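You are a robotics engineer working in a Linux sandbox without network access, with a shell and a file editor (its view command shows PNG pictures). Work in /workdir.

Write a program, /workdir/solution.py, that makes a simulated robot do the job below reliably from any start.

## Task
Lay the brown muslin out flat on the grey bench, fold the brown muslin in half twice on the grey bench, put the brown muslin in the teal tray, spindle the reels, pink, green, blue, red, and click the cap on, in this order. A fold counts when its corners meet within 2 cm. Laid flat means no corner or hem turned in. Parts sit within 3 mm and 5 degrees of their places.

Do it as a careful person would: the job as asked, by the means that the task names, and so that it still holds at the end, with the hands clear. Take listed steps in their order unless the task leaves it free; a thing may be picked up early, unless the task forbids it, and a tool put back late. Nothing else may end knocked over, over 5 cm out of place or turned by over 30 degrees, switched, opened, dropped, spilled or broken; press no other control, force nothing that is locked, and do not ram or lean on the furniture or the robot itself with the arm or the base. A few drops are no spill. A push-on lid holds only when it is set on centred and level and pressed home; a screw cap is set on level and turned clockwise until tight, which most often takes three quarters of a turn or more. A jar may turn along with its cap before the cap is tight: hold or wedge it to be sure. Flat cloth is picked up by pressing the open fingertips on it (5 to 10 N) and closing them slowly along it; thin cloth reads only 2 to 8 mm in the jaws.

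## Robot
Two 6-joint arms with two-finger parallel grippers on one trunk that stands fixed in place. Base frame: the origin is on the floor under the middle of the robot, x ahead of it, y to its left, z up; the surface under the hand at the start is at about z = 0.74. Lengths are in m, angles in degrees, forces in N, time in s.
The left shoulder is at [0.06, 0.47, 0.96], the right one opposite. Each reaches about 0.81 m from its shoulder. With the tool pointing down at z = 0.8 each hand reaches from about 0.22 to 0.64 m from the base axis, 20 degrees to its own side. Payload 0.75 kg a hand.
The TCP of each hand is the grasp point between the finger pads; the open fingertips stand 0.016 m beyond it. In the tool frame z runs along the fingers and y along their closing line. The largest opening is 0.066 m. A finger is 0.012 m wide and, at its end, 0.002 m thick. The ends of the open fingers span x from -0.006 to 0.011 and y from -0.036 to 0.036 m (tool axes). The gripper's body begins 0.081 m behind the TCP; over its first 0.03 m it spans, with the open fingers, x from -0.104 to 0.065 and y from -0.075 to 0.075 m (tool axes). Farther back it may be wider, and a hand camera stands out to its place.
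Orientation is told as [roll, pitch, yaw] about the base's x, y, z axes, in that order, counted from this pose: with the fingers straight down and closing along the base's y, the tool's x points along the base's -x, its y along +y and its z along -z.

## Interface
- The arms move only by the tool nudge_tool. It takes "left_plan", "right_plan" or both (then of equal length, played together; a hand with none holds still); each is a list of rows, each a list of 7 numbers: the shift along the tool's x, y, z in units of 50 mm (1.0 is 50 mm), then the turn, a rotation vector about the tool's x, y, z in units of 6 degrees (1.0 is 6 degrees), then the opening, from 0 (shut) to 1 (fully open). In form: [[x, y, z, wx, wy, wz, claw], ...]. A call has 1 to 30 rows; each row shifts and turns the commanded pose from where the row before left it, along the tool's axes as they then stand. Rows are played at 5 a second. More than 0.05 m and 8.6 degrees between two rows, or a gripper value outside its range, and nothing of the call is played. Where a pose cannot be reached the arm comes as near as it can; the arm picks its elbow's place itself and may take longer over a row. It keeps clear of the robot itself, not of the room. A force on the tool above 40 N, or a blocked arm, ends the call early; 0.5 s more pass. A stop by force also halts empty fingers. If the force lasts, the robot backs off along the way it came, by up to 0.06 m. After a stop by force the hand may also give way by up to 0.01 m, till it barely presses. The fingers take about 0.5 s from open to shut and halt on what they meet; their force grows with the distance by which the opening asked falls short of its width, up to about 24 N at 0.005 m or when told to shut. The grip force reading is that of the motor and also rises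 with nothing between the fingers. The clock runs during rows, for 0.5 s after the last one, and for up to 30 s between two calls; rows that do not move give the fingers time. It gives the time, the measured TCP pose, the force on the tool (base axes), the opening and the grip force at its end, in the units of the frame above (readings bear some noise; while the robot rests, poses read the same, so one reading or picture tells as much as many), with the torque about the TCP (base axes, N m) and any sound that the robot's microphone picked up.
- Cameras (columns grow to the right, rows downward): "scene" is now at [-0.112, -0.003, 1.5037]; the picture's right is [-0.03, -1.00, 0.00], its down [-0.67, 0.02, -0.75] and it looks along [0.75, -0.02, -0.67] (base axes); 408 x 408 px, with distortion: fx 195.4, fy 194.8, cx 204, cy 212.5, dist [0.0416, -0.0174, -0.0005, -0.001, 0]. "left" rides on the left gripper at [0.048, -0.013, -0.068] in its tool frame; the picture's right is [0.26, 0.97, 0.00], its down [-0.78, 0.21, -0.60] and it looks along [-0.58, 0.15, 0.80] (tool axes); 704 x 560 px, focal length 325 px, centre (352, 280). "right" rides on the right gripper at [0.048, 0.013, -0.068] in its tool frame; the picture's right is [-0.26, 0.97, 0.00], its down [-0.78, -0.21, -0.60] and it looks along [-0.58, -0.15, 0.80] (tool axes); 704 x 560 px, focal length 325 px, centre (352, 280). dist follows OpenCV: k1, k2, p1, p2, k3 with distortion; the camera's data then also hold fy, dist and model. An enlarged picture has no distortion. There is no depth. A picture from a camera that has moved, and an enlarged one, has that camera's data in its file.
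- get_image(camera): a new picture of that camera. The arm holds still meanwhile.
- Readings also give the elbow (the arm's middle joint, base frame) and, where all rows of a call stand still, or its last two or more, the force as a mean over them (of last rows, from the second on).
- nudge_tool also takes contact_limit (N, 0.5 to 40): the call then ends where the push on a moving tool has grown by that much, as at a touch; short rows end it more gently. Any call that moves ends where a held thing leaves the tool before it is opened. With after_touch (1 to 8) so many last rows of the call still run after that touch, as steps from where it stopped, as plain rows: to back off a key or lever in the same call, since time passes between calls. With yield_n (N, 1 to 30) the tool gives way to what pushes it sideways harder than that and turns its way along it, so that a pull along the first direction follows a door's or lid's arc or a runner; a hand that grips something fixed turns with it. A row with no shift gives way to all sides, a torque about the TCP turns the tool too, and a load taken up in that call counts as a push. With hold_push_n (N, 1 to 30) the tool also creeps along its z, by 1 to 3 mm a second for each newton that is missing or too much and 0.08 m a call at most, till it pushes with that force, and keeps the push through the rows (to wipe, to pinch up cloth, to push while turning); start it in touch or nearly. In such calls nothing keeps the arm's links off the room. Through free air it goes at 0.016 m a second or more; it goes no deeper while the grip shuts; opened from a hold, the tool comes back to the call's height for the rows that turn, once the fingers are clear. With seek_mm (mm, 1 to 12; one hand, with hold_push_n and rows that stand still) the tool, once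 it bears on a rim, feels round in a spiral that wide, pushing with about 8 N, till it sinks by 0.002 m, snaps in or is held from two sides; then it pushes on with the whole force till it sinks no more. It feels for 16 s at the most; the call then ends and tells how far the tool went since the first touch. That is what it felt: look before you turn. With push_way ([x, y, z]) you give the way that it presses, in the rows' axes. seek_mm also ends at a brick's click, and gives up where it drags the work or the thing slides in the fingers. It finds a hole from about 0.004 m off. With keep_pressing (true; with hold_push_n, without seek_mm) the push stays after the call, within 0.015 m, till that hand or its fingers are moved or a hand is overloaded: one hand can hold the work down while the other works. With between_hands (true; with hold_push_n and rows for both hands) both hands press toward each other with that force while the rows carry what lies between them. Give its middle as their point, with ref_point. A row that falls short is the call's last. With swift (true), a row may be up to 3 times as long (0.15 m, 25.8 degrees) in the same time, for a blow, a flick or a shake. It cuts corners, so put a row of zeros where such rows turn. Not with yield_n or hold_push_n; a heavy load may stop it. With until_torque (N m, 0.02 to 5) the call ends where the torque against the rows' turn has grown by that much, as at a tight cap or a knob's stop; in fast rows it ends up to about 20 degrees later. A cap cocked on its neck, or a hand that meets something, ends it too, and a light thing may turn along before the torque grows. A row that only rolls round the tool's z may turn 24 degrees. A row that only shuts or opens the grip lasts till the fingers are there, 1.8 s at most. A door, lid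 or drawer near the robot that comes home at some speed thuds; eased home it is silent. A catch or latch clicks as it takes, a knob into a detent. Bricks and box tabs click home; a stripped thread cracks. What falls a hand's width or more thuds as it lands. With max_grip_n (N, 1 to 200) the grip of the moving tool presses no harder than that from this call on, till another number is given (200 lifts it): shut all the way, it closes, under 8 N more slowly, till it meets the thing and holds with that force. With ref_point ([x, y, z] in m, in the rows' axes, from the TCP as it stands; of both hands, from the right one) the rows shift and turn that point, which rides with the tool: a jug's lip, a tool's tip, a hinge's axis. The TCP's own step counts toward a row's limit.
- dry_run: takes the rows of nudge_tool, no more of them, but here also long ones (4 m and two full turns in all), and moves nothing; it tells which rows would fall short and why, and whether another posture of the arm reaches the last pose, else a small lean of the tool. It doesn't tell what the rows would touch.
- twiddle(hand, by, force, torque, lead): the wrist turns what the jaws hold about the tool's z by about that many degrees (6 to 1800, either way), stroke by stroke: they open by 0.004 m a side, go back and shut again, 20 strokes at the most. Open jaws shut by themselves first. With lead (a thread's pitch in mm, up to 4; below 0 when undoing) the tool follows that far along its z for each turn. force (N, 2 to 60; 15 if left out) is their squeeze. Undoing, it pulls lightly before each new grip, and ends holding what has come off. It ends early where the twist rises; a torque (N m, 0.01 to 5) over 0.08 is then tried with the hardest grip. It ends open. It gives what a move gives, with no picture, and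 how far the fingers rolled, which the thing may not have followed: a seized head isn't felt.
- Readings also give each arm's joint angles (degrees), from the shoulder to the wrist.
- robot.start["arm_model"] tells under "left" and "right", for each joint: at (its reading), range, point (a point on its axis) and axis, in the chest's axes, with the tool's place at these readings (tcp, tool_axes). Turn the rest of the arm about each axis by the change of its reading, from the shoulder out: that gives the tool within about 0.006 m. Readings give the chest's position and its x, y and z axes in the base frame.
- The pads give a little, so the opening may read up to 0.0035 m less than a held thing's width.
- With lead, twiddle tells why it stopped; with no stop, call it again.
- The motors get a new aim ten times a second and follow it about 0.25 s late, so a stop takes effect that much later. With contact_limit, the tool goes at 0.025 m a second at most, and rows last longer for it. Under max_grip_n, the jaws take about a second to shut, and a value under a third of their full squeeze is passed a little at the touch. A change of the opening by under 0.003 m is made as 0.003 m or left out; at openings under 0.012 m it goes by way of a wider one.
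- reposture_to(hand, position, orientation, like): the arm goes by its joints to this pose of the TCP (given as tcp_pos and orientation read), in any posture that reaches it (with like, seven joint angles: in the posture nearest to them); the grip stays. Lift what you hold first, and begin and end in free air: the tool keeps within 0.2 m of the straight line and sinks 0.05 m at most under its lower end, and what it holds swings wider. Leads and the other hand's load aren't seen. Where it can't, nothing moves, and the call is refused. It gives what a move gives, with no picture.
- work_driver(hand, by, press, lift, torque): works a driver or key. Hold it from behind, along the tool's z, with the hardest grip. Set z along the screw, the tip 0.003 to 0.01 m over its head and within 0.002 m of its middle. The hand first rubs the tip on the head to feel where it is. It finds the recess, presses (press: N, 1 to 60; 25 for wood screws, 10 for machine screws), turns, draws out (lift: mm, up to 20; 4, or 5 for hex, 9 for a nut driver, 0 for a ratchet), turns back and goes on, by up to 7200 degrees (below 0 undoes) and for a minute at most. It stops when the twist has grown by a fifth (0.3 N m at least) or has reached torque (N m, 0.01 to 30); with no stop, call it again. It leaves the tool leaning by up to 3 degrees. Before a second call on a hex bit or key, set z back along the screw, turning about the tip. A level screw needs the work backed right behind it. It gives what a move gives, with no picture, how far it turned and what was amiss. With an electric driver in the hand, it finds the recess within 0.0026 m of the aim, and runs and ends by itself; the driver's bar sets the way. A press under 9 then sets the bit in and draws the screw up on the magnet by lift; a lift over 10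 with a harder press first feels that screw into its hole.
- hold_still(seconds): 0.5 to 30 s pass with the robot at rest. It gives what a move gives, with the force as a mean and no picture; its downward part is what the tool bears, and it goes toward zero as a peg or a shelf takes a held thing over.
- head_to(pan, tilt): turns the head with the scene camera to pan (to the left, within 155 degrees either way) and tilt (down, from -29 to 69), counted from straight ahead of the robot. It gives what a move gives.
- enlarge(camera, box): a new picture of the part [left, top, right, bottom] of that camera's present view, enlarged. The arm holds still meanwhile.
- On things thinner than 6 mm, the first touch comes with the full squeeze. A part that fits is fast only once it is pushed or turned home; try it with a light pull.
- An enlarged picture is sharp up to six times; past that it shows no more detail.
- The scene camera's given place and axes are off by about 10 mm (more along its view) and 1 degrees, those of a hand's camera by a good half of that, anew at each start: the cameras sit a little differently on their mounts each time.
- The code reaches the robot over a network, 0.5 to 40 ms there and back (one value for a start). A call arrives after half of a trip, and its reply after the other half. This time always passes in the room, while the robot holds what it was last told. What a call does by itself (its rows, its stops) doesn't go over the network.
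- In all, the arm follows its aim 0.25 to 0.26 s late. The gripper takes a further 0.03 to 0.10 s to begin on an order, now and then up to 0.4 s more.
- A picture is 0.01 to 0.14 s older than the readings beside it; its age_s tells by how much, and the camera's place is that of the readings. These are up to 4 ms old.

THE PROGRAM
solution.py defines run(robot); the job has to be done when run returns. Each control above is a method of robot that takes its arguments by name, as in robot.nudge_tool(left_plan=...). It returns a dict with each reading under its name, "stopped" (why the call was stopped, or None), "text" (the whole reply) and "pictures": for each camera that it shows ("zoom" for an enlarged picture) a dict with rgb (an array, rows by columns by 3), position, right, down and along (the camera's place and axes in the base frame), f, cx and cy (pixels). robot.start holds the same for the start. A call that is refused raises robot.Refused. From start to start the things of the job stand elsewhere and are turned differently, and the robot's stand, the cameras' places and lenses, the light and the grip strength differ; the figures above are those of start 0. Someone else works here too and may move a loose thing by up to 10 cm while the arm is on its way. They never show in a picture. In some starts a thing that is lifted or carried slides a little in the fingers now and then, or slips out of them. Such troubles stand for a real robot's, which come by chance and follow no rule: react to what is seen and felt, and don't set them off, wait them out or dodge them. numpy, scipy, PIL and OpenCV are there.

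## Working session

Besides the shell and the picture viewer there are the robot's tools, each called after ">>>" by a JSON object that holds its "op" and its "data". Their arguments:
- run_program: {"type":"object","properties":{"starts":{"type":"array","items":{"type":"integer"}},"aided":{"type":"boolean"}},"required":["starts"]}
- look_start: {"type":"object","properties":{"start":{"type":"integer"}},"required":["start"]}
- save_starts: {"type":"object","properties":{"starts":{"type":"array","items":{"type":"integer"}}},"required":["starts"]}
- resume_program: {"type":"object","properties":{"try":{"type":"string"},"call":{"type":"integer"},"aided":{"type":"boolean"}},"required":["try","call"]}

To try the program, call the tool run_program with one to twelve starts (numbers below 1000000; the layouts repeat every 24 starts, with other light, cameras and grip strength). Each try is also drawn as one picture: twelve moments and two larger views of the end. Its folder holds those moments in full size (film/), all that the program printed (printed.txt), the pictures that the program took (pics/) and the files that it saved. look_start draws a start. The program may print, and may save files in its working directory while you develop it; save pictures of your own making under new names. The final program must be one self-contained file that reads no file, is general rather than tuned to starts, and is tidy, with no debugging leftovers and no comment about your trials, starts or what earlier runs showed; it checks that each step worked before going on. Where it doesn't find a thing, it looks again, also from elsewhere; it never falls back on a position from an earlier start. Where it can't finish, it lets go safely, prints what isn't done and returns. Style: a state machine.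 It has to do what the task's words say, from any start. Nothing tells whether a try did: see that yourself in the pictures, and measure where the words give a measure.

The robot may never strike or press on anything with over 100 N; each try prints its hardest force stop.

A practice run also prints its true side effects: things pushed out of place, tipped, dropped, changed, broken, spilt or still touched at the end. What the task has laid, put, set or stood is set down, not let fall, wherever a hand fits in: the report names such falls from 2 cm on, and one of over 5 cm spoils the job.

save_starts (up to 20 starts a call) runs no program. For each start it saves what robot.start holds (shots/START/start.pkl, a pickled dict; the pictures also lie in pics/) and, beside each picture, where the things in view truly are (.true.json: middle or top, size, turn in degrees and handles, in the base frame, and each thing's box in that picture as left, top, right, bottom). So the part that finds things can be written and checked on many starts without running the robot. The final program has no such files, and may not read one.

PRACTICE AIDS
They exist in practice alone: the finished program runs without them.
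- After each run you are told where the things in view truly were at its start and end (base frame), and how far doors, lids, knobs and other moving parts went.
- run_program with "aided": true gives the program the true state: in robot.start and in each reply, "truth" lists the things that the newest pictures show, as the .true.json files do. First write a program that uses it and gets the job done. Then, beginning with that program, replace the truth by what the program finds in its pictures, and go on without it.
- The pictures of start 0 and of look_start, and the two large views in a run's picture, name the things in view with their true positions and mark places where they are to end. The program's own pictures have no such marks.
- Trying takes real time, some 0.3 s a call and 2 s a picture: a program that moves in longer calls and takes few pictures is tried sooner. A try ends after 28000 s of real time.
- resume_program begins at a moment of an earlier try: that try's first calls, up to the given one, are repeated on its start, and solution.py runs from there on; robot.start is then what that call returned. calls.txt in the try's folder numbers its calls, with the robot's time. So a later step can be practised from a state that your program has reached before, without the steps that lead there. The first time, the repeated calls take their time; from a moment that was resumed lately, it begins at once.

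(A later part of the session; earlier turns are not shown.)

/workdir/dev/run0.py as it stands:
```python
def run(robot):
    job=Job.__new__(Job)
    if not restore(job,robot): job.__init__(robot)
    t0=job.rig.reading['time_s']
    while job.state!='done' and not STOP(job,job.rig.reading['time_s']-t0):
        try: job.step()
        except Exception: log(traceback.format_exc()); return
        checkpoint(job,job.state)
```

```bash
cd /workdir && ./show; grep '^s[0-9]' runs/071*/log.txt
```

```text
runs/071_start14/
13:49:19
restore /workdir/runs/015_start14/ck_0136_end.pkl 0.0002
experiment 0
     true [[0.302, -0.092, 0.741], [0.651, -0.092, 0.741], [0.637, 0.265, 0.741], [0.292, 0.254, 0.752]] open 0.96 top 0.752
  pressed True [0.304, 0.24] yaw -45 [143 t230.0] left tip[0.3027, 0.2393, 0.7429] lean0 F[2.3, -3.8, 5.2] w0.0539
  shut [145 t235.1] left tip[0.3026, 0.2418, 0.7596] lean0 F[-0.6, 1.4, -3.3] w0.0012
  pressed True [0.305, -0.076] yaw 46 [152 t240.1] right tip[0.3047, -0.0767, 0.743] lean0 F[0.1, 0.7, 7.1] w0.0535
  shut [154 t249.8] right tip[0.3037, -0.0753, 0.7608] lean0 F[0.5, 0.8, -3.3] w0.0018
== checkpoint 155 gripped 249.8
hang [[0.221, -0.038, 1.097], [0.269, -0.019, 0.78], [0.249, 0.314, 0.79], [0.22, 0.3, 1.118]]
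low [[0.222, -0.037, 1.01], [0.287, -0.032, 0.695], [0.274, 0.311, 0.697], [0.222, 0.3, 1.024]]
     true [[0.524, -0.036, 0.935], [0.383, -0.067, 0.741], [0.356, 0.285, 0.742], [0.523, 0.299, 0.951]] open 0.54 top 0.957
   held [3.0, 11.0, 14.0] [4.0, -4.0, 28.0] low [0.384, -0.067] [0.356, 0.285] top 0.776
== checkpoint 167 held 265.8
   open [4.0, 12.0, 8.0] [-7.0, -16.0, 2.0] low [0.384, -0.067] [0.356, 0.286] top 0.763
     true [[0.388, -0.055, 0.749], [0.384, -0.067, 0.741], [0.356, 0.286, 0.742], [0.349, 0.27, 0.744]] open 0.5 top 0.763
== checkpoint 172 fold_twice 271.7
s137 share 0.98 (0.297,-0.090 a84 c2.0 b4.3) (0.646,-0.088 a95 c0.6 b0.8) (0.633,0.266 a91 c0.6 b2.0) (0.294,0.252 a85 c2.5 b3.9)
s164 share 1.35 (0.384,-0.065 a92 c0.7 b0.7) (0.822,-0.010 a73 c5.2 b4.6) (1.725,0.843 a1 c5.8 b975.3) (0.356,0.285 a91 c0.7 b2.7)
s172 share 0.52 (0.384,-0.066 a90 c0.6 b1.5) (0.563,-0.053 a89 c0.7 b2.5) (0.528,0.305 a88 c0.8 b0.8) (0.350,0.285 a84 c3.1 b7.5)
```

View /workdir/view/a.png

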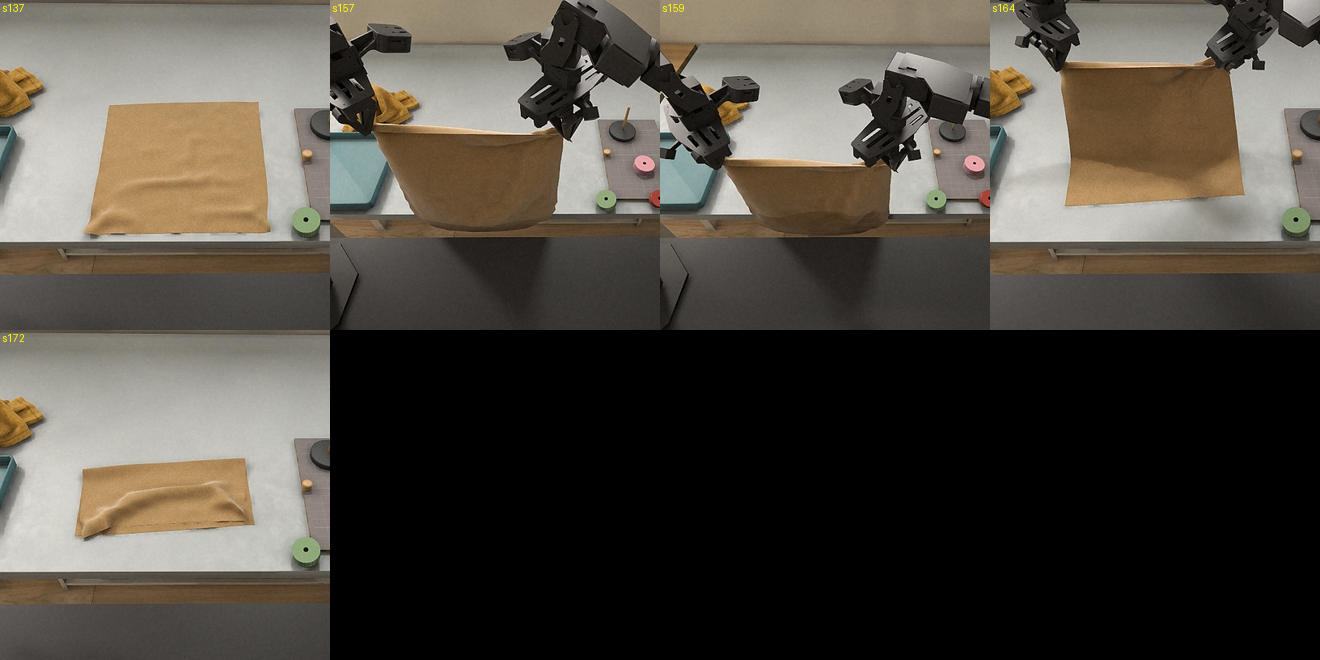

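```bash
cd /workdir && wc -l src/*.py dev/debug.py dev/run0.py && cat src/a_geometry.py src/b_rig.py
```

```text
  305 src/a_geometry.py
  139 src/b_rig.py
  327 src/c_vision.py
  250 src/d_calibration.py
   59 src/e_handling.py
  411 src/g_muslin.py
   88 src/y_job.py
    0 src/z_run.py
   72 dev/debug.py
    8 dev/run0.py
 1659 total
"""Lay the muslin flat, fold it twice, put it in the tray, spindle the four reels and click the cap on."""
import copy
import itertools
from collections import namedtuple

import cv2
import numpy as np
from scipy.optimize import least_squares
from scipy.spatial.transform import Rotation

cv2.setNumThreads(1)

# ---------------------------------------------------------------- the robot and the things of the job

HANDS = ("left", "right")
OTHER = {"left": "right", "right": "left"}
SIDE = {"left": 1.0, "right": -1.0}
UP = np.array([0.0, 0.0, 1.0])
FINGERS_DOWN = np.diag([-1.0, 1.0, -1.0])
FULL_OPENING = 0.066
ELBOW_ROOM = 0.045                              # how far sideways an elbow may swing behind its shoulder
FINGERTIP = np.array([0.0034, 0.0, 0.015])      # middle of the fingers' end, tool frame
FINGERTIP_HALF_WIDTH = 0.005
# Outline edges of the finger on the tool's +y side with the jaws shut: back, tip and inner edge.
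FINGER_EDGES = np.array([[[0.00812, 0.00124, 0.0164], [0.01425, 0.01506, -0.0146]],
                         [[0.00800, -0.00005, 0.0153], [-0.00160, -0.00032, 0.0147]],
                         [[-0.00104, -0.00026, 0.0164], [-0.01607, 0.00395, -0.0246]]])

BENCH_Z = 0.74
BOARD_SIZE = np.array([0.30, 0.19])
BOARD_Z = BENCH_Z + 0.009
TRAY_SIZE, TRAY_HEIGHT, TRAY_FLOOR = 0.25, 0.03, 0.005
REEL_RADIUS = {"pink": 0.028, "green": 0.026, "blue": 0.024, "red": 0.022}   # in spindling order
REEL_HEIGHT = 0.022
CAP_RADIUS, CAP_HEIGHT = 0.011, 0.017
SPINDLE_HEIGHT, SPINDLE_FOOT_RADIUS = 0.112, 0.042
CLOTH_SIDE = 0.352


class Trouble(Exception):
    """A step did not work; the state machine decides how to go on."""


# ---------------------------------------------------------------- geometry

def norm(v):
    return float(np.linalg.norm(v))


def unit(v):
    v = np.asarray(v, float)
    return v / np.maximum(np.linalg.norm(v, axis=-1, keepdims=True), 1e-12)


def perp(v):
    """A plane vector turned a quarter turn anticlockwise."""
    v = np.asarray(v, float)
    return np.stack([-v[..., 1], v[..., 0]], -1)


def heading(v):
    return float(np.degrees(np.arctan2(v[1], v[0])))


def toward(degrees):
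    return np.array([np.cos(np.radians(degrees)), np.sin(np.radians(degrees))])


def wrap(degrees, period=360.0):
    return (degrees + period / 2) % period - period / 2


def at_height(xy, z):
    xy = np.asarray(xy, float)[..., :2]
    return np.concatenate([xy, np.broadcast_to(z, xy.shape[:-1])[..., None]], -1)


def turn(rotvec):
    return Rotation.from_rotvec(rotvec).as_matrix()


def rotvec_of(matrix):
    return Rotation.from_matrix(matrix).as_rotvec()


def angle_between(a, b):
    return float(np.degrees(np.arccos(np.clip(unit(a) @ unit(b), -1, 1))))


def turn_onto(a, b):
    """The shortest rotation that takes direction a to direction b."""
    return turn(unit(np.cross(a, b)) * np.radians(angle_between(a, b)))


def pointing(yaw, lean=0.0, lean_to=None):
    """Fingers down and turned by yaw, then leaned so that they point toward the heading lean_to."""
    axis = at_height(-perp(toward(yaw if lean_to is None else lean_to)), 0.0)
    return turn(axis * np.radians(lean)) @ turn(UP * np.radians(yaw)) @ FINGERS_DOWN


def rectangle(centre, size, yaw):
    """The four corners, anticlockwise."""
    u = toward(yaw)
    half = np.array([[1, 1], [-1, 1], [-1, -1], [1, -1]]) * np.asarray(size) / 2
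    return np.asarray(centre)[:2] + half @ np.array([u, perp(u)])


class View:
    """A pinhole picture with the camera's place in the base frame."""

    def __init__(self, picture):
        self.rgb = picture["rgb"]
        self.place = np.array(picture["position"], float)
        u, _, vt = np.linalg.svd(np.array([picture["right"], picture["down"], picture["along"]], float).T)
        self.axes = u @ vt
        self.focal = np.array([picture["f"], picture.get("fy", picture["f"])], float)
        self.centre = np.array([picture["cx"], picture["cy"]], float) - 0.5
        self.size = np.array(self.rgb.shape[1::-1])
        self.grey = None        # the colour of the bench to this camera

    def moved(self, place, axes):
        view = copy.copy(self)
        view.place, view.axes = place, axes
        return view

    def depth(self, points):
        return (np.asarray(points) - self.place) @ self.axes[:, 2]

    def project(self, points):
        local = (np.asarray(points, float) - self.place) @ self.axes
        return local[..., :2] / np.maximum(local[..., 2:], 1e-3) * self.focal + self.centre

    def sees(self, points, margin=2):
        uv = self.project(points)
        return (self.depth(points) > 0.02) & np.all((uv >= margin) & (uv <= self.size - 1 - margin), -1)

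    def ray(self, uv):
        return unit(at_height((np.asarray(uv, float) - self.centre) / self.focal, 1.0) @ self.axes.T)

    def on_plane(self, uv, point, normal):
        ray = self.ray(uv)
        return self.place + ray * ((np.asarray(point) - self.place) @ normal / (ray @ normal))[..., None]

    def on_level(self, uv, z):
        return self.on_plane(uv, UP * z, UP)


def triangulate(views, pixels):
    """The point nearest to the rays through the pixels, and its largest distance from them."""
    across = [np.eye(3) - np.outer(v.ray(uv), v.ray(uv)) for v, uv in zip(views, pixels)]
    point = np.linalg.solve(sum(across), sum(a @ v.place for a, v in zip(across, views)))
    return point, max(norm(a @ (point - v.place)) for a, v in zip(across, views))


class Arm:
    """Reach of one arm, and the difference between its read and its true pose.

    errors holds six joint offsets, the shift and tilt of the arm's base, and the shift and turn
    of the hand camera on its mount."""

    ERROR_SPREAD = np.r_[np.radians([1.2, 0.5, 0.5, 4.0, 2.0, 2.5]), [0.005] * 3, np.radians([0.3] * 2),
                         [0.007] * 3, np.radians([0.6] * 3)]
    JOINT_STIFFNESS = np.array([43.0, 200.0, 170.0, 10.0, 37.0, 10.0])      # N m per radian

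    def __init__(self, hand, start):
        model = start["arm_model"][hand]
        points = np.array(model["point"]) + start["chest position"]
        self.shoulder = points[1]
        self.upper, self.fore = norm(points[3] - points[1]), norm(points[5] - points[3])
        self.hand = norm(np.array(model["tcp"]) + start["chest position"] - points[5])
        upper_lean = angle_between(points[3] - points[1], UP) * np.sign(
            (points[3] - points[1])[:2] @ (points[5] - points[1])[:2])
        self.upper_limit = upper_lean + model["range"][1][1] - model["at"][1]
        place, axes = read_pose(start, hand)
        camera = View(start["pictures"][hand])
        self.mount = axes.T @ (camera.place - place), axes.T @ camera.axes
        self.errors = np.zeros(len(self.ERROR_SPREAD))

    def joints(self, place, axes):
        """Points and axes of the six joints for a pose, and how far it stays inside the arm's limits (degrees)."""
        wrist = place - self.hand * axes[:, 2]
        span = wrist - self.shoulder
        out = at_height(unit(span[:2]), 0.0)
        length = np.clip(norm(span), 0.05, self.upper + self.fore - 1e-6)
        bend = np.arccos(np.clip((self.upper ** 2 + length ** 2 - self.fore ** 2) / (2 * self.upper * length), -1, 1))
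        lean = np.arctan2(norm(span[:2]), span[2]) - bend
        elbow = self.shoulder + self.upper * (np.sin(lean) * out + np.cos(lean) * UP)
        fore, pitch = unit(wrist - elbow), np.cross(UP, out)
        wrist_axis = unit(np.cross(fore, axes[:, 2]))
        wrist_bend = angle_between(fore, axes[:, 2])
        spare = min(np.degrees(bend) - 9, self.upper_limit - np.degrees(lean) - 2, wrist_bend - 10, 122 - wrist_bend,
                    100 - angle_between(pitch, wrist_axis), 168 - angle_between(wrist_axis, axes[:, 1]),
                    np.degrees(lean) + 20, 200 * (ELBOW_ROOM - abs(elbow[1] - self.shoulder[1]) * (lean < 0)))
        return (np.array([self.shoulder, self.shoulder, elbow, wrist, wrist, wrist]),
                np.array([UP, pitch, pitch, fore, wrist_axis, axes[:, 2]]), spare)

    def error_motion(self, points, axes, errors):
        """Rotation and shift from read to true, for one or many postures."""
        rotation, shift = turn([errors[9], errors[10], 0.0]), errors[6:9]
        shift = shift + self.shoulder - rotation @ self.shoulder
        for k in range(6):
            joint, point = turn(axes[..., k, :] * errors[k]), points[..., k, :, None]
            shift = shift + (rotation @ (point - joint @ point))[..., 0]
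            rotation = rotation @ joint
        return rotation, shift

    def true_pose(self, place, axes):
        rotation, shift = self.error_motion(*self.joints(place, axes)[:2], self.errors)
        return rotation @ place + shift, rotation @ axes

    def pose_to_read(self, place, axes):
        read = place, axes
        for _ in range(3):
            rotation, shift = self.error_motion(*self.joints(*read)[:2], self.errors)
            read = rotation.T @ (place - shift), rotation.T @ axes
        return read

    def camera_mount(self, errors=None):
        errors = self.errors if errors is None else errors
        return self.mount[0] + errors[11:14], self.mount[1] @ turn(errors[14:17])

    def spare(self, place, axes):
        return self.joints(*self.pose_to_read(place, axes))[2]

    def pressing_pose(self, place, axes, force):
        """Where to send the soft arm so that it stays at this pose and bears on what it touches with that force."""
        points, ways, _ = self.joints(place, axes)
        return self.turned((place, axes), np.cross(ways, place + axes @ FINGERTIP - points) @ force / self.JOINT_STIFFNESS)

    def dead_band(self, place):
        """How far friction lets each joint trail its command; at the shoulder it grows with the load."""
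        return np.radians([0.12, 0.25 + 1.1 * norm((place - self.shoulder)[:2]), 0.41, 0.23, 0.25, 0.13])

    def turned(self, pose, turns):
        """The pose after small turns of the joints."""
        points, ways, _ = self.joints(*pose)
        return pose[0] + turns @ np.cross(ways, pose[0] - points), turn(turns @ ways) @ pose[1]

    def turns_between(self, pose, other):
        """The turns of the joints that lead from one pose to another nearby."""
        points, ways, _ = self.joints(*pose)
        return np.linalg.lstsq(np.c_[np.cross(ways, pose[0] - points), ways].T,
                               np.r_[other[0] - pose[0], rotvec_of(other[1] @ pose[1].T)], rcond=1e-3)[0]

    def heading_to(self, place):
        return heading(np.asarray(place)[:2] - self.shoulder[:2])

    def reaches(self, tip, axes):
        place = tip - axes @ FINGERTIP
        return self.joints(place, axes)[2] > -8 and self.spare(place, axes) > 0

    def leaned_to_reach(self, tip, axes, most=90):
        """These axes, leaned away from the shoulder just far enough for the fingertips to reach tip, or None."""
        pivot = at_height(-perp(toward(self.heading_to(tip))), 0.0)
        for lean in range(0, most + 1, 3):
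            leaned = turn(pivot * np.radians(lean)) @ axes
            if self.reaches(tip, leaned):
                return leaned
        return None

    def level_grip(self, tip, yaw, most=36):
        """The most upright axes of that yaw that put both fingertips level at tip, or None."""
        if abs(wrap(yaw - self.heading_to(tip))) <= 125:
            for lean in range(0, most + 1, 3):
                if all(self.reaches(tip + UP * rise, pointing(yaw, lean)) for rise in (-0.015, 0.02)):
                    return pointing(yaw, lean)
        return None


def tip_pose(tip, axes):
    return np.asarray(tip, float) - axes @ FINGERTIP, axes


def lean_of(axes):
    return angle_between(axes[:, 2], -UP)


def yaw_of(axes):
    return heading(-perp(axes[:2, 1]))


def hand_points(hand, opening):
    """Points on the fingers, and on the body and camera of a hand, in its tool frame."""
    back = np.arange(0.0, 0.09, 0.008)
    fingers = [np.c_[x + slope * back, side * (opening / 2 + 0.002 + thick * back), 0.015 - back]
               for x, slope in ((-0.002, -0.37), (0.003, 0.0), (0.008, 0.2)) for side in (1, -1) for thick in (0.0, 0.45)]
    body = np.stack(np.meshgrid(np.linspace(-0.104, 0.065, 12), np.linspace(-0.075, 0.075, 11), [-0.081, -0.11, -0.14]), -1)
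    lens = np.array([[0.26 * SIDE[hand], 0.97, 0.0], [-0.78, 0.21 * SIDE[hand], -0.6], [-0.58, 0.15 * SIDE[hand], 0.8]])
    cube = np.stack(np.meshgrid([-0.022, 0, 0.022], [-0.022, 0, 0.022], [0.0, -0.03]), -1).reshape(-1, 3) @ lens
    return np.concatenate(fingers), np.r_[body.reshape(-1, 3), cube + [0.048, -0.013 * SIDE[hand], -0.068]]


def clearance(hand, pose, opening, posts):
    """The least distance from a hand to the posts (x, y, radius, top), and from its body to the bench."""
    fingers, body = (pose[0] + points @ pose[1].T for points in hand_points(hand, opening))
    points, least = np.r_[fingers, body], body[:, 2].min() - BENCH_Z
    for x, y, radius, top in posts:
        aside, above = np.hypot(points[:, 0] - x, points[:, 1] - y) - radius, points[:, 2] - top
        least = min(least, np.min(np.hypot(np.maximum(aside, 0), np.maximum(above, 0)) + np.minimum(np.maximum(aside, above), 0)))
    return least


def read_pose(reading, hand):
    axes = Rotation.from_euler("xyz", reading[hand + "_orientation"], degrees=True).as_matrix() @ FINGERS_DOWN
    return np.array(reading[hand + "_tcp_pos"], float), axes


# ---------------------------------------------------------------- moving and looking

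class Rig:
    """The robot, spoken to in true base-frame poses."""

    def __init__(self, robot):
        self.robot = robot
        self.reading = dict(robot.start)
        self.arms = {h: Arm(h, robot.start) for h in HANDS}
        self.aim = {h: read_pose(self.reading, h) for h in HANDS}
        self.lead = {h: np.zeros(6) for h in HANDS}
        self.jaws = {h: self.opening(h) for h in HANDS}
        self.scene_error = np.zeros(6)
        self.scene = None
        self.grey = {}

    def call(self, control, **arguments):
        reply = getattr(self.robot, control)(**arguments)
        self.reading.update(reply)
        return reply

    def pose(self, hand):
        return self.arms[hand].true_pose(*read_pose(self.reading, hand))

    def tip(self, hand):
        place, axes = self.pose(hand)
        return place + axes @ FINGERTIP

    def opening(self, hand):
        return self.reading[hand + "_opening"]

    def force(self, hand):
        return np.array(self.reading[hand + "_contact_force"], float)

    def aimed_pose(self, hand):
        return self.arms[hand].true_pose(*self.aim[hand])

    def rows_along(self, hand, path):
        """Rows for a path, with every joint's command leading by its dead band in the way that it turns."""
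        arm, rows = self.arms[hand], []
        sent = arm.turned(self.aim[hand], self.lead[hand])
        for place, axes, opening in path:
            last, aim = self.aim[hand], arm.pose_to_read(place, axes)
            room = 1 - max(norm(aim[0] - last[0]) / 0.05, norm(rotvec_of(last[1].T @ aim[1])) / 0.15)
            band = arm.dead_band(place)
            swing = np.clip(8 * arm.turns_between(last, aim), -2.5 * room * band, 2.5 * room * band)
            self.aim[hand], self.jaws[hand] = aim, opening
            self.lead[hand] = np.clip(self.lead[hand] + swing, -band, band)
            (place, axes), sent = sent, arm.turned(aim, self.lead[hand])
            rows.append([float(x) for x in (*(axes.T @ (sent[0] - place) / 0.05), *(np.degrees(rotvec_of(axes.T @ sent[1])) / 6),
                                            np.clip(opening / FULL_OPENING, 0, 1))])
        return rows

    def anchor(self, hand):
        """Count the next rows from where the hand has got to, so that what it fell short by is made up for."""
        arm, here = self.arms[hand], read_pose(self.reading, hand)
        band = arm.dead_band(here[0])
        self.lead[hand] = np.clip(self.lead[hand] + arm.turns_between(here, self.aim[hand]), -band, band)
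        self.aim[hand] = here

    def play(self, paths, pressing=False, **options):
        """Play equally long lists of (place, axes, opening); tells why the motion was stopped, if it was."""
        plans = {hand + "_plan": self.rows_along(hand, path) for hand, path in paths.items()}
        stopped = None
        for first in range(0, len(next(iter(plans.values()))), 30):
            stopped = self.call("nudge_tool", **{key: plan[first:first + 30] for key, plan in plans.items()}, **options)["stopped"]
            if stopped:
                break
        if stopped or not pressing:
            for hand in paths:
                self.anchor(hand)
        return stopped

    def follow(self, routes, step=0.035, opening=None, **options):
        """Move each hand through its list of (place, axes) waypoints, the hands in step with each other."""
        routes = {h: [self.aimed_pose(h)] + list(route) for h, route in routes.items()}
        legs = [max(max(norm(r[i + 1][0] - r[i][0]) / step, norm(rotvec_of(r[i][1].T @ r[i + 1][1])) / 0.1, 0.05)
                    for r in routes.values()) for i in range(len(next(iter(routes.values()))) - 1)]
        count = int(np.ceil(sum(legs)))
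        pace = np.r_[0.5, np.ones(count - 1), 0.5] if count > 1 else np.ones(1)
        progress = np.interp(np.cumsum(pace) / pace.sum() * sum(legs), np.r_[0, np.cumsum(legs)], range(len(legs) + 1))
        paths = {}
        for hand, route in routes.items():
            width = (opening or {}).get(hand, self.jaws[hand])
            paths[hand] = []
            for t in progress:
                i = min(int(t), len(legs) - 1)
                (p0, a0), (p1, a1) = route[i], route[i + 1]
                place, axes = p0 + (t - i) * (p1 - p0), a0 @ turn((t - i) * rotvec_of(a0.T @ a1))
                paths[hand].append((place, axes, width))
        return self.play(paths, **options)

    def move(self, goals, within=None, **options):
        """Move each hand straight to its (place, axes)."""
        return self.follow({h: [goal] for h, goal in goals.items()}, **options) or self.correct(goals, within)

    def correct(self, goals, within):
        """Make up for what is left of a motion, until the fingertips are within that distance of their goals."""
        for _ in range(4 if within else 0):
            off = {h: [(p, a)] for h, (p, a) in goals.items() if norm(self.tip(h) - p - a @ FINGERTIP) > within}
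            stopped = self.follow(off) if off else None
            if stopped or not off:
                return stopped
        return None

    def set_jaws(self, openings, rows=1, **options):
        """Open or shut the jaws in so many rows, while the hands stand still."""
        plans = {hand + "_plan": [[0.0] * 6 + [float(np.clip(w / FULL_OPENING, 0, 1))]
                                  for w in np.linspace(self.jaws[hand], width, rows + 1)[1:]]
                 for hand, width in openings.items()}
        self.jaws.update(openings)
        return self.call("nudge_tool", **plans, **options)["stopped"]

    def placed(self, camera, picture):
        """The picture as a View from where its camera truly is."""
        view = View(picture)
        view.grey = self.grey.get(camera)
        if camera == "scene":
            return view.moved(view.place + self.scene_error[:3], turn(self.scene_error[3:]) @ view.axes)
        place, axes = self.pose(camera)
        offset, mount = self.arms[camera].camera_mount()
        return view.moved(place + axes @ offset, axes @ mount)

    def look(self, hand):
        return self.placed(hand, self.call("get_image", camera=hand)["pictures"][hand])

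    def enlarge(self, camera, whole, points, margin=0.0):
        """An enlarged picture of the part of the whole view that holds the points."""
        uv = whole.project(points).reshape(-1, 2)
        pad = margin * whole.focal[0] / float(np.min(whole.depth(points)))
        half = np.clip(np.max((np.ptp(uv, axis=0) / 2 + pad) / whole.size), 1 / 12, 0.5) * whole.size
        middle = np.clip((uv.min(0) + uv.max(0)) / 2, half, whole.size - half)
        box = [float(x) for x in np.r_[middle - half, middle + half]]
        return self.placed(camera, self.call("enlarge", camera=camera, box=box)["pictures"]["zoom"])

    def scene_view(self, points, margin=0.0):
        return self.enlarge("scene", self.scene, points, margin)
```

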